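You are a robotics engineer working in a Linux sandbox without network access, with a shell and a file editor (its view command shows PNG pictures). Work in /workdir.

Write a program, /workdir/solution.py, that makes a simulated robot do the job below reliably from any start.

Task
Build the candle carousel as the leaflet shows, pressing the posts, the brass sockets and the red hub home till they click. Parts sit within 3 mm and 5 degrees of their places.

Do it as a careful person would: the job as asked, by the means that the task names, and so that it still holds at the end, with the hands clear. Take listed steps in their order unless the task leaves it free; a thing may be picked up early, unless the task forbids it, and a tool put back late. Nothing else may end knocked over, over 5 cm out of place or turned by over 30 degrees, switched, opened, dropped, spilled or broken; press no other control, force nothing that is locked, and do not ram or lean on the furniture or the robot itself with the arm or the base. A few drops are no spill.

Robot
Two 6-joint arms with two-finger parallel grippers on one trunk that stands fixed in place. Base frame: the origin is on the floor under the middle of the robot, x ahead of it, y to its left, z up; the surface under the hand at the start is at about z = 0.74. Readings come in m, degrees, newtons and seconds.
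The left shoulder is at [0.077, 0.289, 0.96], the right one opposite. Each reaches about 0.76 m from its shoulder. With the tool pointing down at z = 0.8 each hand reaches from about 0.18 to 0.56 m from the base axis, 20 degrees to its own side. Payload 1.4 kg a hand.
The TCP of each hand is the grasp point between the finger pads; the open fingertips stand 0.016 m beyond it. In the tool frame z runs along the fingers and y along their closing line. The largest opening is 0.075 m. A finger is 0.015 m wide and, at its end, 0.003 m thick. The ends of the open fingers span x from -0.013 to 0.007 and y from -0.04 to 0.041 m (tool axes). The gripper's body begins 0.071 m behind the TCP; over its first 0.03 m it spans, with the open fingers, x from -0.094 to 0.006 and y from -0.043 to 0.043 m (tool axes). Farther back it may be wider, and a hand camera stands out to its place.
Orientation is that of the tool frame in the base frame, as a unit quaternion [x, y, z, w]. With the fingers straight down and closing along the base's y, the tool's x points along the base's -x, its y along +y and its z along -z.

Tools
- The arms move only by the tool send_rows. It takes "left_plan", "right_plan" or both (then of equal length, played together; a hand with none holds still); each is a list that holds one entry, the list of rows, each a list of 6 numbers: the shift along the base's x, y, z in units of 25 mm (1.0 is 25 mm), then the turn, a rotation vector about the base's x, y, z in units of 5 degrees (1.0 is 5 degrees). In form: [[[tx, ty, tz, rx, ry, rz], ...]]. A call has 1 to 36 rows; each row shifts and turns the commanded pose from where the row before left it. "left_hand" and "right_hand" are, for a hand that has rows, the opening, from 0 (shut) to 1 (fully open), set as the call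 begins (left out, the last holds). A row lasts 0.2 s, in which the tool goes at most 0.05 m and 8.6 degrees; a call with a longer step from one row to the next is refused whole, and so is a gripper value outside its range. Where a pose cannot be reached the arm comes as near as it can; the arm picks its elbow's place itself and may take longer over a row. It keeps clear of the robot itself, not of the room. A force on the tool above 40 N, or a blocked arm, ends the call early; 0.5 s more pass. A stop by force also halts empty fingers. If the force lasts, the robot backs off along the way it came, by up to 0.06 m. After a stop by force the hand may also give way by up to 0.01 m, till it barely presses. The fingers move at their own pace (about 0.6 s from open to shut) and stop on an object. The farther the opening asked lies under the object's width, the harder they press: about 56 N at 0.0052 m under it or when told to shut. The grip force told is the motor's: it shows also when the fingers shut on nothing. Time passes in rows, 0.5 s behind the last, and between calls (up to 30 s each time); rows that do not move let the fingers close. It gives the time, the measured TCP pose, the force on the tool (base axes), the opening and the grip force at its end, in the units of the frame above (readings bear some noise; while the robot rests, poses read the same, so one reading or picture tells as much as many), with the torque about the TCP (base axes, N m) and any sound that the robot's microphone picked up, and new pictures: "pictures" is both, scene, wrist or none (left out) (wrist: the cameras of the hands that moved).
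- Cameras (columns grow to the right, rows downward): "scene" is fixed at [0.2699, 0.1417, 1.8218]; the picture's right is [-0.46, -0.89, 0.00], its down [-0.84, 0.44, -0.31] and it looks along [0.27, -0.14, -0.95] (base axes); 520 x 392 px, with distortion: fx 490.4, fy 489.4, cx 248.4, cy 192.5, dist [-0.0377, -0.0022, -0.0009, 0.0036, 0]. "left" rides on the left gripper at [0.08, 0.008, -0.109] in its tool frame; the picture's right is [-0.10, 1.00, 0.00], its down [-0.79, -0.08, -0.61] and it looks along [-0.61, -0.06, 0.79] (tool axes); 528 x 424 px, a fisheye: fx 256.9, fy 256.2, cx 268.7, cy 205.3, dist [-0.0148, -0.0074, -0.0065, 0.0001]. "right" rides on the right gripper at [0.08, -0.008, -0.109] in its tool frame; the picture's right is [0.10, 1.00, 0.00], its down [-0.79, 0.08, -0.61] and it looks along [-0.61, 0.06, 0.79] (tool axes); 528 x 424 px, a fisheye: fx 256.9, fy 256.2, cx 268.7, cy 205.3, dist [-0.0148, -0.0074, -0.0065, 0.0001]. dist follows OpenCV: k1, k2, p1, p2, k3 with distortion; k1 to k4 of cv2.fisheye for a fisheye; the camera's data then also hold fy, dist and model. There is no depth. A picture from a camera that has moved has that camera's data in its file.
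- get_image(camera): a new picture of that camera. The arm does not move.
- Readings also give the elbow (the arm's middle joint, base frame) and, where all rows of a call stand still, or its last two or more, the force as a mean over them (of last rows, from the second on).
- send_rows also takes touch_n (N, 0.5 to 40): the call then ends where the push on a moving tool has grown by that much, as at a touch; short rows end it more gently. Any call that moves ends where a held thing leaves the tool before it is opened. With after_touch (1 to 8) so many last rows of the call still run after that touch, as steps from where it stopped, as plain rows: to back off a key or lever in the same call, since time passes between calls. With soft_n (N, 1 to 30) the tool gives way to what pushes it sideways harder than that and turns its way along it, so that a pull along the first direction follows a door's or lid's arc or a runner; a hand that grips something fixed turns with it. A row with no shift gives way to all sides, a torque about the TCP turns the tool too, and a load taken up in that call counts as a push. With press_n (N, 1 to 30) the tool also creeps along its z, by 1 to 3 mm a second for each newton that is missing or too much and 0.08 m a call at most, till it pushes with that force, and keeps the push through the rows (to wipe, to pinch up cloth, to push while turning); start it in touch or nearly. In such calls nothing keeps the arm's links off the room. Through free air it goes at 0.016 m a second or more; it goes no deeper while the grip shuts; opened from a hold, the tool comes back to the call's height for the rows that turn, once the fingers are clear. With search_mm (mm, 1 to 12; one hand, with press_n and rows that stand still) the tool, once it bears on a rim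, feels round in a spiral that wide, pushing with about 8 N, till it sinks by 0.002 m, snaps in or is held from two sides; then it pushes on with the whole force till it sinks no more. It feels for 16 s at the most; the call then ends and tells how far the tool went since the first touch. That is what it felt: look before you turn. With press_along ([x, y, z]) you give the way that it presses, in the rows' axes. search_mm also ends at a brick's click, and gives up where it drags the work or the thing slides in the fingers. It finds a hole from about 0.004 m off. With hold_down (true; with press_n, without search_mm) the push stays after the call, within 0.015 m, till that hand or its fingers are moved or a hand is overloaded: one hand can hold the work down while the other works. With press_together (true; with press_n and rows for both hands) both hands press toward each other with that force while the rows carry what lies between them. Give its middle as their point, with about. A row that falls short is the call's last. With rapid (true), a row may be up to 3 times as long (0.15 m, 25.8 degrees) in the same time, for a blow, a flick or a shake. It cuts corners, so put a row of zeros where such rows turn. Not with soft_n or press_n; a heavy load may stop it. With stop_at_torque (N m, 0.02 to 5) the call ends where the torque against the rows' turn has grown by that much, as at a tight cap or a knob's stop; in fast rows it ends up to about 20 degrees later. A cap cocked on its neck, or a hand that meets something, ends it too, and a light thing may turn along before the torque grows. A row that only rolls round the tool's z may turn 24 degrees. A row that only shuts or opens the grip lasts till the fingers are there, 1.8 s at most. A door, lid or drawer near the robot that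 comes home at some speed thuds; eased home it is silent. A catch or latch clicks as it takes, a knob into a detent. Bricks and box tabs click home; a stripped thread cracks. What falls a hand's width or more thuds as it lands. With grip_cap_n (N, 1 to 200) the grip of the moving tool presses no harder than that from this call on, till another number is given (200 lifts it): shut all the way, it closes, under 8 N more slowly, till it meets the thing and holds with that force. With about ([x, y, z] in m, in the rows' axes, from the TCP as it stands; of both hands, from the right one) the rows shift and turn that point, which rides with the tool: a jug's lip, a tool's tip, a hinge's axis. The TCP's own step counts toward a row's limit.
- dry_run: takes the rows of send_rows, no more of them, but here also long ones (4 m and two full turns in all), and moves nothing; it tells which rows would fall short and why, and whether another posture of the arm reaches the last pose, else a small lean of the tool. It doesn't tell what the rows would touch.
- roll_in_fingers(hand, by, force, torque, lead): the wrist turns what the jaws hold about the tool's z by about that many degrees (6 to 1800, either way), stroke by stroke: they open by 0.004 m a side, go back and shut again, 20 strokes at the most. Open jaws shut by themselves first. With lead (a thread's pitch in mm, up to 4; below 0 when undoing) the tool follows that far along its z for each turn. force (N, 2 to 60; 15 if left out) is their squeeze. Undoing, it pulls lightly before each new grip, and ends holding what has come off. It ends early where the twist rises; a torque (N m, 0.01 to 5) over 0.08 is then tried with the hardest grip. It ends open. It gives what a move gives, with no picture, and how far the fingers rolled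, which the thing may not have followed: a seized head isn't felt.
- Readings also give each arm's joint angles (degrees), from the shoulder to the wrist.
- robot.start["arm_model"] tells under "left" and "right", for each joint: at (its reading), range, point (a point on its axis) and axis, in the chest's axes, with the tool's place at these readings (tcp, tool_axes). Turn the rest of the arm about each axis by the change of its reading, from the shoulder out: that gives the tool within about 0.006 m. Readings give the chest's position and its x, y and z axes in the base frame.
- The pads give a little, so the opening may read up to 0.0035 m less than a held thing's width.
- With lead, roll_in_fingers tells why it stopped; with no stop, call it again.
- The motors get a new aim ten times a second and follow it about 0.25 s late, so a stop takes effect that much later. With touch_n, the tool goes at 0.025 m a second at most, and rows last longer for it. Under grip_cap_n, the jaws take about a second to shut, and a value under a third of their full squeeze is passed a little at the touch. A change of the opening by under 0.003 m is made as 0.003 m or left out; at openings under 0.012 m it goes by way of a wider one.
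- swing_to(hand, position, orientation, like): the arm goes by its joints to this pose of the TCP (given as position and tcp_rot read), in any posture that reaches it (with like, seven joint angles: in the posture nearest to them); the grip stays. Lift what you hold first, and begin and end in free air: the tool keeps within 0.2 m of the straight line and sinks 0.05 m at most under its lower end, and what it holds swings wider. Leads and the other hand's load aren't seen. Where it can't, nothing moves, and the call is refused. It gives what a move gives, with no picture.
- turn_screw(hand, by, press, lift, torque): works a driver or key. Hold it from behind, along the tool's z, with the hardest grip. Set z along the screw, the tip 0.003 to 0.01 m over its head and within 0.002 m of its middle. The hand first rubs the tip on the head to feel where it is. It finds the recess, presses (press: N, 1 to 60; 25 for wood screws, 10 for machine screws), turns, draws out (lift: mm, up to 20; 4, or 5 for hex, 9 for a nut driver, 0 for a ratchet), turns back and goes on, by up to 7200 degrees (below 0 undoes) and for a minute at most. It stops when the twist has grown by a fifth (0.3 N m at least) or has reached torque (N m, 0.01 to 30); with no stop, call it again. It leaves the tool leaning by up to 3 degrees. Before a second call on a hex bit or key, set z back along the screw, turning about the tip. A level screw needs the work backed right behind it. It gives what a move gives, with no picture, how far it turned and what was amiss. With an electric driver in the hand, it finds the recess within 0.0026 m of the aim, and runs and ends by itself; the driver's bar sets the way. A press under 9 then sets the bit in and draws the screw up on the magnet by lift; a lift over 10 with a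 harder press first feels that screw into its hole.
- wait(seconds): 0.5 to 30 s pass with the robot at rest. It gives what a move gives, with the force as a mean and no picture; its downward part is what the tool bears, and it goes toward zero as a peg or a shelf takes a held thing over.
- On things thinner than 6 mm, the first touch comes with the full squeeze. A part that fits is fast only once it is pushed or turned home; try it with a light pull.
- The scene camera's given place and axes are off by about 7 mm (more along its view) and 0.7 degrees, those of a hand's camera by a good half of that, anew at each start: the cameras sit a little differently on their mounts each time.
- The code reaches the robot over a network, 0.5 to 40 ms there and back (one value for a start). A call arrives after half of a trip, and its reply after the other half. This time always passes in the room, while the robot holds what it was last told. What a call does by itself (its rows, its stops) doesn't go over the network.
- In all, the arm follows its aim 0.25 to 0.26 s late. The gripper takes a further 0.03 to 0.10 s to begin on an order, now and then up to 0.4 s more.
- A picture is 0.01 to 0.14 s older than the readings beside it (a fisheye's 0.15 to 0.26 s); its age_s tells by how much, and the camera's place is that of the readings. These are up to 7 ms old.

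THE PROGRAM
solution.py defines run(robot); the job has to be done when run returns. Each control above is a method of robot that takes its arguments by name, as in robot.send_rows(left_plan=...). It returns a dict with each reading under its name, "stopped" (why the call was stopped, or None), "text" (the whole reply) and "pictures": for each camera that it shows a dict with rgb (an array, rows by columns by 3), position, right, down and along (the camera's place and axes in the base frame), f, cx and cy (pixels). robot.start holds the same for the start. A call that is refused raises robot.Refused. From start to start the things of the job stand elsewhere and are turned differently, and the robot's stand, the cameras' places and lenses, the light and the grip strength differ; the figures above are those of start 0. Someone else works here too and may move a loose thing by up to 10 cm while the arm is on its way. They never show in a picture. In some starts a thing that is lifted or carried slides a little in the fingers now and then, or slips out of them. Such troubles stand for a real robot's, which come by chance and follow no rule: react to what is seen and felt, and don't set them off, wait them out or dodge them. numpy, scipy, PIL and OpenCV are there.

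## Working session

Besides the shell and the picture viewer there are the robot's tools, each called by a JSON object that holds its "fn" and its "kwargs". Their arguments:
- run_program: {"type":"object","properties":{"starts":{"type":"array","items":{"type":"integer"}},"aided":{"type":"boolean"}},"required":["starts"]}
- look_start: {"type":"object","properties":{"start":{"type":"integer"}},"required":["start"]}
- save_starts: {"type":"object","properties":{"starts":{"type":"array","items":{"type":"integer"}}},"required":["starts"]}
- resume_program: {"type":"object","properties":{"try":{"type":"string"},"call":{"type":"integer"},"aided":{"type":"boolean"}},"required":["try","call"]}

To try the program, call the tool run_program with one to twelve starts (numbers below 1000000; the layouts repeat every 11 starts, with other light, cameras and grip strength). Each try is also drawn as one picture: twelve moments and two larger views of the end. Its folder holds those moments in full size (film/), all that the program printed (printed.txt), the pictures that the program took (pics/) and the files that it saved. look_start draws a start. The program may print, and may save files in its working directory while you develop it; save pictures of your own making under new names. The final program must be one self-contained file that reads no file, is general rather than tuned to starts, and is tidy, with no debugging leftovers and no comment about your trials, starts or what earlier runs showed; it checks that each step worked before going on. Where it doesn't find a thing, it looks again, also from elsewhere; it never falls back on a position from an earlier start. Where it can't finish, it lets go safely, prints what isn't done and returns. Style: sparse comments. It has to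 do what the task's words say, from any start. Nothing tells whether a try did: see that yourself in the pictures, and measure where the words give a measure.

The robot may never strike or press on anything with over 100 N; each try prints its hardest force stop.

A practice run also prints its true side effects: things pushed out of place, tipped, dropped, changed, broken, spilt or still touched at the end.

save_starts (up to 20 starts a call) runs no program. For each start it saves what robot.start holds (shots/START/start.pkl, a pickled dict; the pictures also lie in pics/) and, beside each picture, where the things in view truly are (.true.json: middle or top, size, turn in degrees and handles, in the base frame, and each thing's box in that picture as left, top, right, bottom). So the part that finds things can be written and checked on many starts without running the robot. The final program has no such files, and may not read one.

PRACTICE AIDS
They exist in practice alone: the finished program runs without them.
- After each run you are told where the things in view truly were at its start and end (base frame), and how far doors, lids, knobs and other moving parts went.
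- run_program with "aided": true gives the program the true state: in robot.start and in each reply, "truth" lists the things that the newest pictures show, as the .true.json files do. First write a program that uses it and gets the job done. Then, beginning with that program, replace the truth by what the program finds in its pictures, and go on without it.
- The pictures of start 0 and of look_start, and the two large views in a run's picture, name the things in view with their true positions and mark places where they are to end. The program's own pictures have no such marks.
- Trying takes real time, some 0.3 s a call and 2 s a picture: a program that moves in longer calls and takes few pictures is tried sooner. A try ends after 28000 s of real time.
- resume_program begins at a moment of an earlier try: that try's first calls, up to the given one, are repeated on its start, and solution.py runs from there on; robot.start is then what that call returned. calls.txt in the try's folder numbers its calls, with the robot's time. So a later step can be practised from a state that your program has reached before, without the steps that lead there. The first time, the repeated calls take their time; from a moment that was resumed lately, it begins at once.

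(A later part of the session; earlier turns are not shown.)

```bash
cd /workdir && wc -l src/*.py && cat src/10_geom.py src/20_parts.py
```

```text
  217 src/10_geom.py
   64 src/20_parts.py
  212 src/30_world.py
  289 src/40_see.py
  345 src/50_arm.py
  270 src/60_bench.py
  489 src/70_job.py
 1886 total
"""Builds the candle carousel.

A Kalman filter holds the arms' errors, the cameras' mounts and the pose of every part; it is
updated by matching the parts' outlines to the pictures. One arm works while the other watches.
"""
import re
from contextlib import contextmanager, suppress

import cv2
import numpy as np
from scipy.sparse.csgraph import dijkstra
from scipy.spatial import ConvexHull
from scipy.spatial.transform import Rotation

MM = 0.001
DEG = np.pi / 180
TABLE = 0.74
UP = np.array([0.0, 0.0, 1.0])
RANDOM = np.random.default_rng(0)
norm = np.linalg.norm


# ---------------------------------------------------------------- poses

def pose(position=(0, 0, 0), turn=(0, 0, 0)):
    T = np.eye(4)
    T[:3, :3] = Rotation.from_rotvec(turn).as_matrix()
    T[:3, 3] = position
    return T


def place(x=0.0, y=0.0, z=0.0, yaw=0.0):
    """A pose from millimetres and degrees."""
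    return pose(np.array([x, y, z]) * MM, UP * yaw * DEG)


def inverse(T):
    return np.linalg.inv(T)


def apply(T, points):
    return points @ np.swapaxes(T[..., :3, :3], -1, -2) + (T[..., None, :3, 3] if T.ndim > 2 else T[:3, 3])


def shifted(T, shift):
    T = T.copy()
    T[..., :3, 3] += shift
    return T


def turn_between(A, B):
    """The rotation vector, in base axes, that takes pose A to pose B."""
    return Rotation.from_matrix(B[..., :3, :3] @ np.swapaxes(A[..., :3, :3], -1, -2)).as_rotvec()


def adjoint(T):
    R = T[:3, :3]
    return np.block([[R, np.cross(T[:3, 3], R.T).T], [np.zeros((3, 3)), R]])


def unit(v):
    return v / (norm(v, axis=-1, keepdims=True) + 1e-12)


def heading(v):
    return np.arctan2(v[1], v[0])


def wrap(angle, period=2 * np.pi):
    return (angle + period / 2) % period - period / 2


def ramp(x, low, high):
    return np.clip((x - low) / (high - low), 0, 1)


def spread(mm_xy, mm_z, deg_tilt, deg_yaw):
    return np.array([mm_xy * MM, mm_xy * MM, mm_z * MM, deg_tilt * DEG, deg_tilt * DEG, deg_yaw * DEG])


# ---------------------------------------------------------------- solids

class Solid:
    """Mesh edges (ends and the two face normals) for outlines, and balls for clearance."""
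    hides = True

    def finish(self, colour, edges, balls):
        self.colour = colour
        self.a, self.b, self.n0, self.n1 = (np.array(e, float) for e in zip(*edges))
        self.balls = np.array(balls, float).reshape(-1, 4)
        ends = np.vstack([self.a, self.b])
        self.low, self.high = ends.min(0), ends.max(0)
        self.middle, self.size = (self.low + self.high) / 2, norm(self.high - self.low) / 2

    def outline(self, eye):
        view = eye - self.a
        return ((view * self.n0).sum(1) > 0) != ((view * self.n1).sum(1) > 0)


class Lathe(Solid):
    """A body of revolution about z; the profile lists (radius, height) in mm from the bottom up."""

    def __init__(self, colour, profile, at=(0, 0)):
        profile = np.array(profile, float) * MM
        self.at = np.array([*at, 0.0]) * MM
        self.r, self.z = profile[:, 0], profile[:, 1] + 1e-7 * np.arange(len(profile))
        self.radius = self.r.max()
        sides = int(np.clip(self.radius / MM * 1.5, 24, 120))
        step = 2 * np.pi / sides
        closed = np.vstack([[0, profile[0, 1] - 1e-9], profile, [0, profile[-1, 1] + 1e-9]])
        along = unit(np.diff(closed, axis=0))
        normals = np.c_[along[:, 1], -along[:, 0]]

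        def swept(rz, angle):
            return np.array([rz[0] * np.cos(angle), rz[0] * np.sin(angle), rz[1]])

        edges = []
        for t in np.arange(sides) * step:
            for i, p in enumerate(profile):
                before, after = normals[i], normals[i + 1]
                if p[0] > 0 and before[0] * after[1] > before[1] * after[0]:
                    edges.append((swept(p, t) + self.at, swept(p, t + step) + self.at,
                                  swept(before, t + step / 2), swept(after, t + step / 2)))
                if i + 1 < len(profile):
                    edges.append((swept(p, t) + self.at, swept(profile[i + 1], t) + self.at,
                                  swept(after, t - step / 2), swept(after, t + step / 2)))
        if self.radius < 15 * MM:
            heights = np.linspace(self.z[0], self.z[-1], int((self.z[-1] - self.z[0]) / (5 * MM)) + 2)
            balls = [[*self.at[:2], z, min(np.interp(z, self.z, self.r), z - self.z[0], self.z[-1] - z)]
                     for z in heights]
        else:
            angles = np.arange(0, 2 * np.pi, 8 * MM / self.radius)
            balls = [[*(swept((self.radius, self.z[-1]), t) + self.at), 0] for t in angles]
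        self.finish(colour, edges, balls)

    def distance(self, points):
        p = points - self.at
        side = np.hypot(p[..., 0], p[..., 1]) - self.radius
        end = np.maximum(self.z[0] - p[..., 2], p[..., 2] - self.z[-1])
        return np.hypot(np.maximum(side, 0), np.maximum(end, 0)) + np.minimum(np.maximum(side, end), 0)

    def hit(self, eye, rays, margin):
        """How far along each ray the solid begins."""
        with np.errstate(divide='ignore', invalid='ignore'):
            t0, t1 = (self.low - margin - eye) / rays, (self.high + margin - eye) / rays
        near, far = np.maximum(np.minimum(t0, t1).max(1), 0), np.maximum(t0, t1).min(1)
        depth = np.full(len(rays), np.inf)
        k = np.flatnonzero(near < far)
        t = near[k, None] + (far - near)[k, None] * np.linspace(0.002, 0.998, 24)
        p = eye - self.at + rays[k, None] * t[..., None]
        inside = np.hypot(p[..., 0], p[..., 1]) < np.interp(p[..., 2], self.z, self.r) + margin
        depth[k] = np.where(inside, t, np.inf).min(1)
        return depth


class Block(Solid):
    """The convex hull of corners given in mm."""

    def __init__(self, colour, corners):
        hull = ConvexHull(np.array(corners, float) * MM)
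        self.planes = np.unique(hull.equations.round(7), axis=0)
        edges, balls = [], []
        for i, face in enumerate(hull.simplices):
            for k, j in enumerate(hull.neighbors[i]):
                n0, n1 = hull.equations[i, :3], hull.equations[j, :3]
                if j > i and n0 @ n1 < 0.99999:
                    a, b = hull.points[np.delete(face, k)]
                    edges.append((a, b, n0, n1))
                    balls += list(np.linspace(a, b, int(norm(b - a) / (9 * MM)) + 2))
        balls = np.array(balls)
        balls = balls[np.unique(np.round(balls / (4 * MM)), axis=0, return_index=True)[1]]
        self.finish(colour, edges, np.c_[balls, np.zeros(len(balls))])

    def distance(self, points):
        faces = (points @ self.planes[:, :3].T + self.planes[:, 3]).max(-1)
        box = norm(np.maximum(np.maximum(self.low - points, points - self.high), 0), axis=-1)
        return np.where(faces > 0, np.maximum(faces, box), faces)

    def hit(self, eye, rays, margin):
        rate = rays @ self.planes[:, :3].T + 1e-12
        t = (margin - self.planes[:, :3] @ eye - self.planes[:, 3]) / rate
        near, far = np.where(rate < 0, t, 0).max(1), np.where(rate > 0, t, np.inf).min(1)
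        return np.where(near < far, near, np.inf)


class Hole(Solid):
    """The dark mouth of a hole in a level face."""
    hides = False

    def __init__(self, at, radius, sides=20):
        angles = at[3] * DEG + (np.arange(sides + 1) + 0.5) * 2 * np.pi / sides
        out = np.c_[np.cos(angles), np.sin(angles), 0 * angles]
        rim = (np.array(at[:3]) + out * radius / np.cos(np.pi / sides)) * MM
        out = (out[1:] + out[:-1]) * 1e-3
        self.finish('hole', list(zip(rim[:-1], rim[1:], out + UP, out - UP)), [])

    def outline(self, eye):
        return unit(eye - self.a)[:, 2] > 0.2


def box(colour, xs, ys, zs, corner=0.0, bevel=0.0):
    """A box with its upright edges rounded by `corner` and its level edges cut by `bevel`."""
    angles = np.array([0, 30, 60, 90]) * DEG if corner else [0]
    levels = {(zs[0], bevel), (zs[0] + bevel, 0), (zs[1] - bevel, 0), (zs[1], bevel)}
    return Block(colour, [(x + sx * ((corner - cut) * np.cos(t) - corner), y + sy * ((corner - cut) * np.sin(t) - corner), z)
                          for x, sx in zip(xs, (-1, 1)) for y, sy in zip(ys, (-1, 1))
                          for z, cut in sorted(levels) for t in angles])


def disc(colour, radius, height, bevel):
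    return Lathe(colour, [(radius - bevel, 0), (radius, bevel), (radius, height - bevel), (radius - bevel, height)])


def polar(radius, angle, z):
    return radius * np.cos(angle * DEG), radius * np.sin(angle * DEG), z, angle


# ---------------------------------------------------------------- the kit, in mm

BASE_TOP = 22
POST_HOLES = [(0, 78, BASE_TOP, 0), (0, -78, BASE_TOP, 0)]
SOCKET_HOLES = [polar(90, a, BASE_TOP + 0.4) for a in (0, 125, -125)]
TREE_HOLES = [polar(37.1, a, 10.4) for a in (0, 120, 240)]
VANE_HOLES = [polar(19, a, 24) for a in range(0, 360, 60)]
TRAY_PLACES = {'post': [(26, y, 20) for y in (100, 50)], 'candle': [(26, y, 6.4) for y in (0, -50, -100)],
               'tree': [(-26, y, 20) for y in (125, 75, 25)], 'socket': [(-26, y, 20) for y in (-25, -75, -125)]}
RACK_PLACES = [(0, 45 * (i - 2.5), 26.2) for i in range(6)]


def vane_solids():
    c, s = np.cos(35 * DEG), np.sin(35 * DEG)
    blade = [(x, side * w * c - t * s, 6 + side * w * s + t * c)
             for x, w in ((36, 9), (87, 21.7), (96.5, 18.7), (101.5, 8)) for side in (-1, 1) for t in (-1.4, 1.4)]
    return [box('wood', (-4.2, 42.2), (-5, 5), (0, 12)), Block('wood', blade), box('wood', (-4, 4), (-4, 4), (-17, 0))]


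def kit_shapes():
    """Each part's origin lies on its axis, where it comes to rest on the part beneath it."""
    return {
        'base': [disc('wood', 112, BASE_TOP, 0.5), Lathe('brass', [(8.8, BASE_TOP), (8.8, 25.8)]),
                 *[Hole(h, 5.25) for h in POST_HOLES], *[Hole(h, 4.1) for h in SOCKET_HOLES]],
        'pin': [Lathe(None, [(2.5, 0), (2.5, 20), (0.8, 24)])],
        'tray': [box('wood', (-46, 46), (-145, 145), (0, 20), 4.5, 0.6)],
        'rack': [box('wood', (-48.5, 9.5), (-135, 135), (0, 26), 4.5, 0.8)],
        'post': [Lathe('wood', [(3.6, -13.3), (4.85, -11.8), (4.85, 0)]),
                 Lathe('wood', [(9.3, 0), (9.3, 12), (7.3, 15.2), (9.5, 22), (7.45, 30.3), (7.45, 121), (8.2, 122.6),
                                (8.2, 130.8)]),
                 Lathe('wood', [(3.85, 130.8), (3.85, 143.3), (2, 147)])],
        'turntable': [Lathe('rim', [(51.5, 0), (52, 0.5), (52, 6)]), Lathe('white', [(52, 10), (52, 10.4)]),
                      Lathe('wood', [(9.8, 10.4), (9.8, 30.2), (6.9, 34.2)]),
                      Lathe('wood', [(3.5, 34.2), (3.5, 166.5), (1.4, 169.6)]), *[Hole(h, 4.4) for h in TREE_HOLES]],
        'tree': [Lathe('wood', [(2.9, -7.5), (4, -6.3), (4, 0), (6.35, 0), (6.35, 6.3)]),
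                 Lathe('green', [(11.7, 6.3), (11.7, 15.1), (7.5, 20.9), (9.2, 22.7), (9.2, 30), (5.5, 36),
                                 (6.8, 37.7), (6.8, 42.1), (0.3, 54.5)])],
        'bar': [box('red', (-13, 13), (-94.5, 94.5), (0, 12), 6, 1), Hole((0, 0, 12, 0), 5),
                *[Hole((0, y, 12, 0), 4.4) for y in (-78, 78)]],
        'socket': [Lathe('brass', [(2.8, -10.6), (3.75, -9.3), (3.75, 0)]),
                   Lathe('brass', [(13.5, 0), (13.5, 3.8), (10.25, 3.8), (10.25, 19.3)])],
        'candle': [Lathe('red', [(6.9, 0), (6.9, 61.1), (2, 68.4)]), Lathe(None, [(0.7, 68), (0.7, 71)])],
        'hub': [disc('red', 29, 24, 0.8), *[Hole(h, 4.4, 4) for h in VANE_HOLES]],
        'vane': vane_solids(),
    }


# Slices of a finger: z, x of its far edge, y of its inner and outer face.
FINGER = [(16, -8, 0, 3), (-3, -20, 0, 6.5), (-25, -37, 1, 12), (-42, -54, 2, 17), (-62, -94, 3, 24), (-71, -94, 3, 24)]


def finger_solids(side):
    return [Block(None, [(x, side * y, z) for z, far, *ys in FINGER[i:j] for x in (far, 7) for y in ys])
            for i, j in ((0, 2), (1, 4), (3, 6))]


def hand_solids(camera):
    x, y, z = camera / MM
    return [box(None, (-94, 6), (-43, 43), (-101, -71)), Lathe(None, [(32, -190), (32, -101)], (-44, 0)),
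            Block(None, [(x + a, y + b, z + c) for a, c in ((-11, -8), (11, 8), (25, -10), (3, -26)) for b in (-13, 13)]),
            Block(None, [(a, b + y * (a > 0), c + d) for a, c in ((-14, -135), (x + 8, z - 10))
                         for b in (-8, 8) for d in (-8, 8)])]
```

```bash
cd /workdir && cat src/30_world.py src/40_see.py
```

```text
# ---------------------------------------------------------------- what is known

class World:
    """The filter's state: small corrections to nominal poses and joint readings."""

    def __init__(self):
        self.x, self.P = np.zeros(0), np.zeros((0, 0))
        self.bodies, self.focus = [], np.zeros(3)

    def add(self, sd):
        first = len(self.x)
        self.x = np.r_[self.x, np.zeros(len(sd))]
        self.P = np.pad(self.P, (0, len(sd)))
        k = np.arange(first, len(self.x))
        self.P[k, k] = np.square(sd)
        return k

    def save(self):
        return self.x.copy(), self.P.copy(), [(b, b.parent, b.nominal, b.known) for b in self.bodies]

    def restore(self, saved):
        self.x, self.P = saved[0].copy(), saved[1].copy()
        for body, *state in saved[2]:
            body.parent, body.nominal, body.known = state


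class Body:
    """A rigid thing, posed relative to its parent."""

    def __init__(self, world, kind, solids=(), parent=None, nominal=np.eye(4), sd=None):
        self.world, self.kind, self.solids, self.parent, self.nominal = world, kind, solids, parent, nominal
        self.k = None if sd is None else world.add(sd)
        self.known = True
        world.bodies.append(self)

    def local(self):
        if self.k is None:
            return self.nominal
        x = self.world.x[self.k]
        return self.nominal @ pose(x[:3], x[3:])

    def pose(self):
        return self.local() if self.parent is None else self.parent.pose() @ self.local()

    def jacobian(self):
        """The twist, about the base origin, for a change of the state."""
        J = np.zeros((6, len(self.world.x))) if self.parent is None else self.parent.jacobian()
        if self.k is not None:
            J[:, self.k] += adjoint(self.pose())
        return J

    def put(self, parent, nominal, sd, about=np.eye(4)):
        """Starts afresh at this pose; `sd` is given in the body's frame `about`."""
        self.parent, self.nominal, self.known = parent, nominal, True
        self.world.x[self.k] = 0
        self.world.P[self.k] = self.world.P[:, self.k] = 0
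        self.loosen(sd, about)

    def loosen(self, sd, about=np.eye(4)):
        A = adjoint(about) * sd
        self.world.P[np.ix_(self.k, self.k)] += A @ A.T

    def rides_on(self, other):
        return self is other or self.parent is not None and self.parent.rides_on(other)

    def group(self):
        return [b for b in self.world.bodies if b.rides_on(self) and b.solids]

    def present(self):
        return self.known and (self.parent is None or self.parent.present())


class Chain:
    """An arm's kinematics; every method also takes a stack of postures."""
    JOINTS = [0, 1, 3, 4, 5, 6]

    def __init__(self, model, chest):
        self.at = np.array(model['at'])[self.JOINTS] * DEG
        self.low, self.high = np.array(model['range'])[self.JOINTS].T * DEG
        self.points = np.array(model['point'])[self.JOINTS] + chest
        self.axes = unit(np.array(model['axis'])[self.JOINTS])
        self.tool = pose(np.array(model['tcp']) + chest, Rotation.from_matrix(np.transpose(model['tool_axes'])).as_rotvec())
        self.twists = np.zeros((6, 4, 4))
        self.twists[:, :3, :3] = np.cross(np.eye(3), self.axes[:, None])
        self.twists[:, :3, 3] = np.cross(self.points, self.axes)

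    def forward(self, q):
        """The tool's pose, and a point on and the direction of each joint's axis."""
        angle = (q - self.at)[..., None, None]
        T = np.eye(4) + np.sin(angle) * self.twists + (1 - np.cos(angle)) * (self.twists @ self.twists)
        for j in range(1, 6):
            T[..., j, :, :] = T[..., j - 1, :, :] @ T[..., j, :, :]
        R = T[..., :3, :3]
        points = (R @ self.points[..., None])[..., 0] + T[..., :3, 3]
        return T[..., 5, :, :] @ self.tool, points, (R @ self.axes[..., None])[..., 0]

    def jacobian(self, q, point=None):
        T, points, axes = self.forward(q)
        point = T[..., None, :3, 3] if point is None else point
        return np.swapaxes(np.concatenate([np.cross(axes, point - points), axes], -1), -1, -2)

    def solve(self, target, q, rounds=25):
        q = np.array(np.broadcast_to(q, target.shape[:-2] + (6,)))
        for _ in range(rounds):
            T, J = self.forward(q)[0], self.jacobian(q)
            error = np.concatenate([target[..., :3, 3] - T[..., :3, 3], turn_between(T, target)], -1)
            if np.abs(error).max() < 1e-6:
                break
            Jt = np.swapaxes(J, -1, -2)
            step = np.linalg.solve(Jt @ J + 1e-5 * np.eye(6), Jt @ error[..., None])[..., 0]
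            q = np.clip(q + step / np.maximum(np.abs(step).max(-1, keepdims=True) / 0.4, 1), self.low, self.high)
        return q, np.abs(error).max(-1) < 1e-4

    def weight(self, q):
        """A rough gravity torque at each joint."""
        T, points, axes = self.forward(q)
        hand = T[..., :3, 3] + T[..., :3, :3] @ [-0.04, 0, -0.1]
        middles = np.concatenate([(points[..., 1:5, :] + points[..., 2:, :]) / 2, hand[..., None, :]], -2)
        carried = np.triu(np.ones((6, 6)))[:, 1:] * [1.4, 1.0, 0.45, 0.35, 0.8]
        moment = carried @ middles - carried.sum(1)[:, None] * points
        return (axes * np.cross(moment, -9.81 * UP)).sum(-1)


class Hand(Body):
    """Where an arm's hand truly is: the joint readings plus offsets, sag and backlash."""
    SAG = np.array([0, 0.05, 0.05, 0.25, 0.5, 0]) * DEG
    LASH = np.array([0.1, 0, 0, 0.02, 0.06, 0.05]) * DEG
    SCATTER = np.array([0.14, 0.07, 0.06, 0.09, 0.13, 0.12]) * DEG
    MEMORY = np.array([0.3, 3, 3, 3, 1.5, 1.5]) * DEG

    def __init__(self, world, side, start):
        self.side = side
        self.chain = Chain(start['arm_model'][side], np.array(start['chest position']))
        self.offsets = world.add(np.array([1.2, 0.8, 0.8, 2, 2, 2]) * DEG)
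        self.sags = world.add(np.array([0, 0.04, 0.05, 0.15, 0.3, 0.2]) * DEG)
        self.scatter = world.add(self.SCATTER)
        self.q, self.play = self.joints(start), np.zeros(6)
        self.cached = None, None
        mount = inverse(self.chain.forward(self.q)[0]) @ camera_pose(start['pictures'][side])
        super().__init__(world, 'hand', hand_solids(mount[:3, 3]))
        self.camera = Body(world, 'camera', (), self, mount, spread(3, 3, 0.4, 0.4))
        self.fingers = [Body(world, 'finger', finger_solids(s), self) for s in (-1, 1)]
        self.read(start)

    def joints(self, reply):
        """The joint readings, refined by the finer reading of the tool's position."""
        q = np.array(reply[self.side + '_joint angles'])[Chain.JOINTS] * DEG
        J = self.chain.jacobian(q)[:3]
        error = np.array(reply[self.side + '_position']) - self.chain.forward(q)[0][:3, 3]
        return q + J.T @ np.linalg.solve(J @ J.T + 0.004 * np.eye(3), error)

    def read(self, reply):
        q = self.joints(reply)
        change = q - self.q
        self.q, self.play = q, np.clip(self.play + change, -self.LASH, self.LASH)
        keep = np.exp(-(np.abs(change) + 0.05 * np.abs(change).max()) / self.MEMORY)
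        world, k = self.world, self.scatter
        world.x[k] *= keep
        world.P[k] *= keep[:, None]
        world.P[:, k] *= keep
        world.P[k, k] += (1 - keep ** 2) * self.SCATTER ** 2
        self.width = reply[self.side + '_width']
        for finger, s in zip(self.fingers, (-1, 1)):
            finger.nominal = pose((0, s * self.width / 2, 0))

    def error(self, q):
        """True minus read joint angles in posture q, apart from backlash and scatter."""
        x = self.world.x
        return x[self.offsets] + (self.SAG + x[self.sags]) * self.chain.weight(q)

    def true_joints(self):
        return self.q + self.error(self.q) + self.world.x[self.scatter] - self.play

    def local(self):
        key = self.q.tobytes() + self.world.x[self.offsets[0]:self.scatter[-1] + 1].tobytes()
        if key != self.cached[0]:
            q = self.true_joints()
            self.cached = key, (self.chain.forward(q)[0], self.chain.jacobian(q, np.zeros(3)), self.chain.weight(self.q))
        return self.cached[1][0]

    def jacobian(self):
        self.local()
        _, twists, weight = self.cached[1]
        J = np.zeros((6, len(self.world.x)))
        J[:, self.offsets] = J[:, self.scatter] = twists
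        J[:, self.sags] = twists * weight
        return J

    def links(self, q):
        """Balls around the arm from the wrist up to the shoulder."""
        p = self.chain.forward(q)[1]
        balls = [(p[..., 4, :], 0.038), ((p[..., 4, :] + p[..., 3, :]) / 2, 0.04)]
        balls += [(p[..., j, :] + (p[..., j - 1, :] - p[..., j, :]) * t, 0.05) for j in (3, 2) for t in np.arange(5) / 5]
        return np.stack([b for b, _ in balls], -2), np.array([r for _, r in balls])


@contextmanager
def left_out(*bodies):
    """Reckons as if these bodies were not there."""
    known = [body.known for body in bodies]
    for body in bodies:
        body.known = False
    yield
    for body, was in zip(bodies, known):
        body.known = was


def camera_pose(picture):
    axes = np.c_[picture['right'], picture['down'], picture['along']]
    return pose(picture['position'], Rotation.from_matrix(axes).as_rotvec())


# ---------------------------------------------------------------- seeing

def lookup(image, uv):
    flat = np.ascontiguousarray(uv.reshape(-1, uv.shape[-2], 2), np.float32)
    found = cv2.remap(image, flat, None, cv2.INTER_LINEAR, borderMode=cv2.BORDER_REPLICATE)
    return found.reshape(uv.shape[:-1] + image.shape[2:])


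class Shot:
    """A picture, its colour maps, and the matching of known shapes against it."""

    def __init__(self, camera, picture):
        self.camera, self.world, self.lens = camera, camera.world, picture
        self.height, self.width = picture['rgb'].shape[:2]
        rgb = cv2.GaussianBlur(picture['rgb'].astype(np.float32), (0, 0), 0.6)
        if not hasattr(camera, 'balance'):
            camera.balance = self.white_balance(rgb)
        rgb *= camera.balance
        logs = np.log(rgb + 15)
        grey = rgb.mean(2)
        bleached = 1 + 1.5 * ramp(grey, 170, 235)
        a, b = (logs[..., 0] - logs[..., 1]) * bleached, (logs[..., 1] - logs[..., 2]) * bleached
        closed = cv2.morphologyEx(rgb[..., 0], cv2.MORPH_CLOSE, np.ones((25, 25), np.uint8))
        self.maps = {
            'wood': ramp(a + b, 0.06, 0.25) * ramp(b - 0.45 * a, -0.06, 0.03) * ramp(a, -0.08, -0.01) * ramp(grey, 15, 40),
            'brass': ramp(a + b, 0.35, 0.8) * ramp(b - 0.6 * a, -0.05, 0.1),
            'red': ramp(a - 1.6 * np.maximum(b, 0), 0.04, 0.22),
            'green': ramp(-a, 0.1, 0.25) * ramp(b, -0.05, 0.05),
            'white': ramp(rgb.min(2), 90, 150) * ramp(np.abs(a + b) / bleached, 0.35, 0.2),
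            'hole': ramp(1 - rgb[..., 0] / (closed + 1), 0.12, 0.5),
        }
        for name in ('wood', 'brass'):
            self.maps[name] = np.maximum(self.maps[name], 0.7 * ramp(picture['rgb'].min(2).astype(np.float32), 215, 240))
        self.maps['rim'] = self.maps['wood']
        self.dark = ramp(rgb.max(2), 45, 20)
        self.tones = np.dstack([grey, 1.2 * (rgb[..., 0] - rgb[..., 1]), 1.2 * (rgb[..., 1] - rgb[..., 2])])

    def white_balance(self, rgb):
        """Gains that give the bare table top its usual bluish grey."""
        x, y = np.meshgrid(np.linspace(0.25, 0.6, 40), np.linspace(-0.5, 0.35, 80))
        uv, seen = self.project(np.c_[x.ravel(), y.ravel(), np.full(x.size, TABLE)])
        colours = lookup(rgb, uv)[seen]
        colours = colours[(np.ptp(colours, axis=1) < 0.4 * colours.max(1)) & (abs(colours.mean(1) - 100) < 45)]
        if len(colours) < 100:
            return np.ones(3, np.float32)
        gains = np.array([0.93, 1, 1.08]) / np.median(colours / colours[:, 1:2], axis=0)
        return np.clip(gains ** 0.8, 0.85, 1.18).astype(np.float32)

    def project(self, points, T=None):
        """Pixels of base-frame points, and which of them fall within the picture."""
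        return project(self.lens, apply(inverse(self.camera.pose() if T is None else T), points))

    def outline(self, bodies, spacing=3.0):
        """Samples along the visible outlines: where each lies and how it moves with the state."""
        T = self.camera.pose()
        eye, rows = T[:3, 3], []
        for index, body in enumerate(bodies):
            B = body.pose()
            local_eye = apply(inverse(B), eye)
            for solid in body.solids:
                k = solid.outline(local_eye)
                if solid.colour is None or not k.any():
                    continue
                a, b, out = apply(B, solid.a[k]), apply(B, solid.b[k]), (solid.n0[k] + solid.n1[k]) @ B[:3, :3].T
                lengths = norm(unit(a - eye) - unit(b - eye), axis=1) * self.lens['f']
                step = np.clip(lengths.sum() / 120, spacing * (0.6 if solid.colour == 'hole' else 1), 3 * spacing)
                lengths /= np.where(norm((a + b) / 2 - self.world.focus, axis=1) < 0.016, 0.4 * spacing, step)
                ends = np.cumsum(lengths)
                at = np.arange(0.5, ends[-1])
                e = np.searchsorted(ends, at)
                points = b[e] + (a[e] - b[e]) * ((ends[e] - at) / lengths[e])[:, None]
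                across = unit(np.cross(b[e] - a[e], points - eye))
                across *= np.sign((across * out[e]).sum(1))[:, None]
                rows.append((points, across, unit(b[e] - a[e]), np.full(len(at), index), np.full(len(at), solid.colour)))
        if not rows:
            return None
        points, across, along, owner, colour = (np.concatenate(r) for r in zip(*rows))
        uv, seen = self.project(points, T)
        hidden, behind = trace(self.world, self.camera, eye, points + across * 0.7 * MM)
        k = seen & ~hidden
        if k.sum() < 6:
            return None
        points, across, along, owner, colour, uv = points[k], across[k], along[k], owner[k], colour[k], uv[k]
        rate = np.stack([self.project(points + d, T)[0] - uv for d in np.eye(3) * 1e-5], -1) / 1e-5
        tangent = unit((rate @ along[..., None])[..., 0])
        normal = tangent[:, ::-1] * [1, -1]
        normal *= np.sign((normal * (rate @ across[..., None])[..., 0]).sum(1))[:, None]
        per_twist = np.concatenate([rate, np.cross(points[:, None], rate)], -1)
        camera = self.camera.jacobian()
        J = np.zeros((len(uv), 2, len(self.world.x)))
        for index, body in enumerate(bodies):
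            J[owner == index] = per_twist[owner == index] @ (body.jacobian() - camera)
        return dict(points=points, uv=uv, normal=normal, J=J, owner=owner, colour=colour, plain=behind[k] == colour)

    def colour_at(self, colour, uv):
        """For each sample (the last axis but one of uv), how well its own colour shows there."""
        found = np.zeros(uv.shape[:-1], np.float32)
        for name in np.unique(colour):
            found[..., colour == name] = lookup(self.maps[name], uv[..., colour == name, :])
        return found

    def search(self, o, L):
        """Tries many states that the filter deems possible; gives the one whose outlines fit the colours best."""
        k = np.flatnonzero(~o['plain'])
        k = k[::len(k) // 250 + 1]
        if len(k) < 6:
            return np.zeros(L.shape[1])
        moves = (o['J'][k] @ L).reshape(2 * len(k), -1)
        squares, V = np.linalg.eigh(moves.T @ moves / len(k))
        n = min(int((squares > 0.6).sum()), 9)
        if n == 0:
            return np.zeros(L.shape[1])
        V, reach = V[:, -n:].T, np.sqrt(squares[-1])
        moves = V @ moves.T
        uv, normal, colour = o['uv'][k], o['normal'][k], o['colour'][k]
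        mean, shape = np.zeros(n), np.eye(n) * 1.4
        for count, gap in ((1500, 0.5), (500, 0.3), (400, 0.15), (300, 0.1), (300, 0.0)):
            y = mean + RANDOM.standard_normal((count, n)) @ shape.T * RANDOM.uniform(0.3, 1.2, (count, 1))
            at = uv + (y @ moves).reshape(count, -1, 2)
            gap = np.clip(gap * reach, 1.2, 6)
            inside = self.colour_at(colour, at - normal * min(gap, 2.5))
            outside = self.colour_at(colour, at + normal * gap)
            score = (inside * (1.2 - outside)).mean(1) * 40 - 0.5 * (y ** 2).sum(1)
            best = y[np.argsort(-score)[:20]]
            mean = best[:5].mean(0)
            shape = np.linalg.cholesky((best - mean).T @ (best - mean) / 12 + 0.1 * shape @ shape.T)
        return best[0] @ V

    def edges(self, o):
        """Candidate edges along each sample's normal: their offsets in pixels and their merits."""
        s = np.arange(-8, 8.1, 0.5)
        line = o['uv'] + o['normal'] * s[:, None, None]
        tangent = o['normal'][:, ::-1] * [0.7, -0.7]
        tones = (lookup(self.tones, line + tangent) + lookup(self.tones, line - tangent)) / 2
        own = self.colour_at(o['colour'], line)
        step = norm(tones[2:] - tones[:-2], axis=2)
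        low, middle, high = step[3:-5], step[4:-4], step[5:-3]
        offsets = s[5:-5, None] + 0.25 * (high - low) / np.maximum(2 * middle - low - high, 1e-6)
        inside, outside = np.maximum(own[1:-9], own[2:-8]), np.minimum(own[9:-1], own[10:])
        inside = np.maximum(inside, 0.5 * lookup(self.dark, line[1:-9]))
        strength = ramp(middle / (tones[5:-5, :, 0] + 40), 0.015, 0.12)
        merit = strength * (0.1 + 0.9 * inside) * np.where(o['plain'], 0.4, 1 - 0.75 * outside)
        darker = tones[3:-7, :, 0] < tones[7:-3, :, 0]
        merit *= (middle >= low) & (middle > high) & (darker | (o['colour'] != 'hole'))
        return np.where(merit > 0, offsets, 0), merit

    def match(self, bodies):
        """Fits the bodies' outlines and updates the filter. Gives (share found, samples) for each body."""
        world = self.world
        prior = world.x.copy()
        values, vectors = np.linalg.eigh(world.P)
        L = vectors[:, values > 1e-14] * np.sqrt(values[values > 1e-14])
        o = self.outline(bodies)
        if o is None:
            return [(0.0, 0)] * len(bodies)
        y = self.search(o, L)
        for widths in ((2.0, 1.5, 1.2), (1.2, 0.9, 0.8, 0.8)):
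            world.x = prior + L @ y
            o = self.outline(bodies)
            if o is None:
                world.x = prior
                return [(0.0, 0)] * len(bodies)
            offsets, merit = self.edges(o)
            H = (o['normal'][:, None] @ o['J'])[:, 0] @ L
            # Blur and shading swell and shift each outline by a fraction of a pixel.
            swell = 0.4 * (o['colour'][:, None] == np.unique(o['colour']))
            owners = o['owner'][:, None] == np.arange(len(bodies))
            H = np.hstack([H, swell, 0.2 * owners * o['normal'][:, :1], 0.2 * owners * o['normal'][:, 1:]])
            z = start = np.r_[y, np.zeros(H.shape[1] - len(y))]
            for width in widths:
                near = merit * np.exp(-0.5 * ((offsets - H @ (z - start)) / width) ** 2)
                weight = near.sum(0) / (near.sum(0) + 0.08)
                seen = (near * offsets).sum(0) / (near.sum(0) + 1e-12)
                A = np.eye(len(z)) + H.T @ (H * weight[:, None])
                z = np.linalg.solve(A, H.T @ (weight * (seen + H @ start)))
            y = z[:L.shape[1]]
        world.x = prior + L @ y
        world.P = L @ np.linalg.inv(A)[:len(y), :len(y)] @ L.T
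        self.surprise = norm(y)
        inner = o['uv'] - o['normal'] * np.array([1.5, 3])[:, None, None]
        good = weight * (0.3 + 0.7 * ramp(self.colour_at(o['colour'], inner).max(0), 0.1, 0.5))
        shaded = lookup(self.dark, inner).min(0) * (o['colour'] != 'hole')
        counts = (np.where(o['plain'], 0.3, 1) * (1 - 0.9 * shaded))[:, None] * owners
        self.last = o, weight, seen, H @ (z - start)
        return list(zip(good @ counts / (counts.sum(0) + 1e-9), counts.sum(0)))

    def candidates(self, body, resting, region, yaws):
        """Likely poses of a body that rests on a level face, by the footprints of its colours."""
        cell, half = 3 * MM, 60
        x, y = np.meshgrid(np.arange(region[0] - 0.16, region[1] + 0.16, cell),
                           np.arange(region[2] - 0.16, region[3] + 0.16, cell))
        layers = {}
        for part in body.group():
            T = resting @ inverse(body.pose()) @ part.pose()
            for solid in part.solids:
                if solid.colour not in (None, 'hole', 'rim'):
                    corners = apply(T, np.vstack([solid.a, solid.b]))
                    hull = cv2.convexHull((corners[:, :2] / cell * 16).astype(np.int32))
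                    footprint, heights = layers.setdefault(solid.colour, (np.zeros((2 * half + 1,) * 2, np.uint8), []))
                    cv2.fillConvexPoly(footprint, hull + 16 * half, 1, shift=4)
                    heights.append((corners[:, 2].mean(), cv2.contourArea(hull) + 1))
        scores, total = np.zeros((len(yaws),) + x.shape, np.float32), 0
        for colour, (footprint, heights) in layers.items():
            points = np.c_[x.ravel(), y.ravel(), np.full(x.size, np.average(*np.array(heights).T[:1], weights=np.array(heights)[:, 1]))]
            uv, seen = self.project(points)
            seen &= ~trace(self.world, self.camera, self.camera.pose()[:3, 3], points, robot_only=True)[0]
            shown = (lookup(self.maps[colour], uv.reshape(x.shape + (2,))) - 0.4) * seen.reshape(x.shape)
            away = cv2.distanceTransform(1 - footprint, cv2.DIST_L2, 3)
            ring = (away > 2) & (away < 7)
            kernel = (footprint / footprint.sum() - ring / ring.sum()).astype(np.float32)
            share = footprint.sum() ** 0.3
            total += share
            for i, yaw in enumerate(yaws):
                turned = cv2.warpAffine(kernel, cv2.getRotationMatrix2D((half, half), -yaw, 1), kernel.shape)
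                scores[i] += share * cv2.filter2D(shown.astype(np.float32), -1, turned, borderType=cv2.BORDER_CONSTANT)
        best = scores.max(0) / total * ((x > region[0]) & (x < region[1]) & (y > region[2]) & (y < region[3]))
        found = []
        for _ in range(3):
            at = np.unravel_index(best.argmax(), best.shape)
            found.append((best[at], pose((x[at], y[at], 0), UP * yaws[scores[:, at[0], at[1]].argmax()] * DEG) @ resting))
            best[np.hypot(x - x[at], y - y[at]) < 0.025] = 0
        return found

    def best_turn(self, body, period):
        """The turn about a body's axis that best explains its holes and riders, and its score."""
        spots = np.array([(0, 0, 0), (2, 0, 0), (-2, 0, 0), (0, 2, 0), (0, -2, 0)]) * MM
        to_body, marks, colours = inverse(body.pose()), [], []
        riders = [b for b in body.group() if b.parent is body and b.known]
        for part, solid in [(body, s) for s in body.solids if s.colour == 'hole'] + [(b, b.solids[1]) for b in riders if b.kind in ('tree', 'vane')]:
            middle = apply(to_body @ part.pose(), solid.middle)
            if part is not body or all(norm(b.local()[:2, 3] - middle[:2]) > 5 * MM for b in riders):
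                marks += list(middle + spots)
                colours += [solid.colour] * len(spots)
        turns = np.arange(-period // 2, period // 2)
        points = np.concatenate([apply(body.pose() @ place(yaw=t), np.array(marks)) for t in turns])
        uv, seen = self.project(points)
        seen &= ~trace(self.world, self.camera, self.camera.pose()[:3, 3], points, robot_only=True)[0]
        shown = self.colour_at(np.array(colours), uv.reshape(len(turns), -1, 2))
        scores = np.where(seen.reshape(shown.shape), shown, 0.15).mean(1)
        best = (scores - 0.0004 * np.abs(turns)).argmax()
        return turns[best], scores[best]


def project(lens, points):
    x, y, z = np.moveaxis(points, -1, 0)
    k = lens['dist']
    if lens['model'] == 'fisheye':
        radius = np.hypot(x, y) + 1e-12
        angle = np.arctan2(radius, z)
        t = np.minimum(angle, 1.3) ** 2
        scale = angle * (1 + t * (k[0] + t * (k[1] + t * (k[2] + t * k[3])))) / radius
        u, v, seen = x * scale, y * scale, angle < 1.02
    else:
        x, y = x / np.maximum(z, 0.01), y / np.maximum(z, 0.01)
        t = np.minimum(x * x + y * y, 1)
        scale = 1 + t * (k[0] + t * (k[1] + t * k[4]))
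        u, v = x * scale + 2 * k[2] * x * y + k[3] * (t + 2 * x * x), y * scale + k[2] * (t + 2 * y * y) + 2 * k[3] * x * y
        seen = z > 0
    u, v = u * lens['f'] + lens['cx'], v * lens['fy'] + lens['cy']
    height, width = lens['rgb'].shape[:2]
    return np.stack([u, v], -1), seen & (u > 4) & (v > 4) & (u < width - 5) & (v < height - 5)


def trace(world, camera, eye, points, robot_only=False):
    """Which points are hidden from the eye, and the colour that lies behind each."""
    distances = norm(points - eye, axis=1)
    rays = (points - eye) / distances[:, None]
    first, behind = np.full(len(points), np.inf), np.full(len(points), '', 'U8')
    for body in world.bodies:
        robot = body.kind in ('hand', 'finger')
        if not body.solids or not body.present() or robot_only and not robot:
            continue
        T = body.pose()
        local_eye, local_rays = (eye - T[:3, 3]) @ T[:3, :3], rays @ T[:3, :3]
        for solid in body.solids[:2] if body is camera.parent else body.solids:
            to_middle = solid.middle - local_eye
            k = np.flatnonzero(np.maximum(local_rays @ to_middle, 0) ** 2 > to_middle @ to_middle - (solid.size + 3 * MM) ** 2 - 1e-9)
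            if solid.hides and len(k):
                depth = solid.hit(local_eye, local_rays[k], 1.5 * MM if robot else 0)
                nearer = depth < first[k]
                first[k[nearer]], behind[k[nearer]] = depth[nearer], solid.colour or ''
        if body.kind == 'hand' and body is not camera.parent:
            middles, radii = body.links(body.true_joints())
            along = rays @ (middles - eye).T
            inside = (along > 0) & (norm(middles - eye, axis=1) ** 2 - along ** 2 < radii ** 2)
            first = np.minimum(first, np.where(inside, along, np.inf).min(1))
    return first < distances - 2.5 * MM, behind
```

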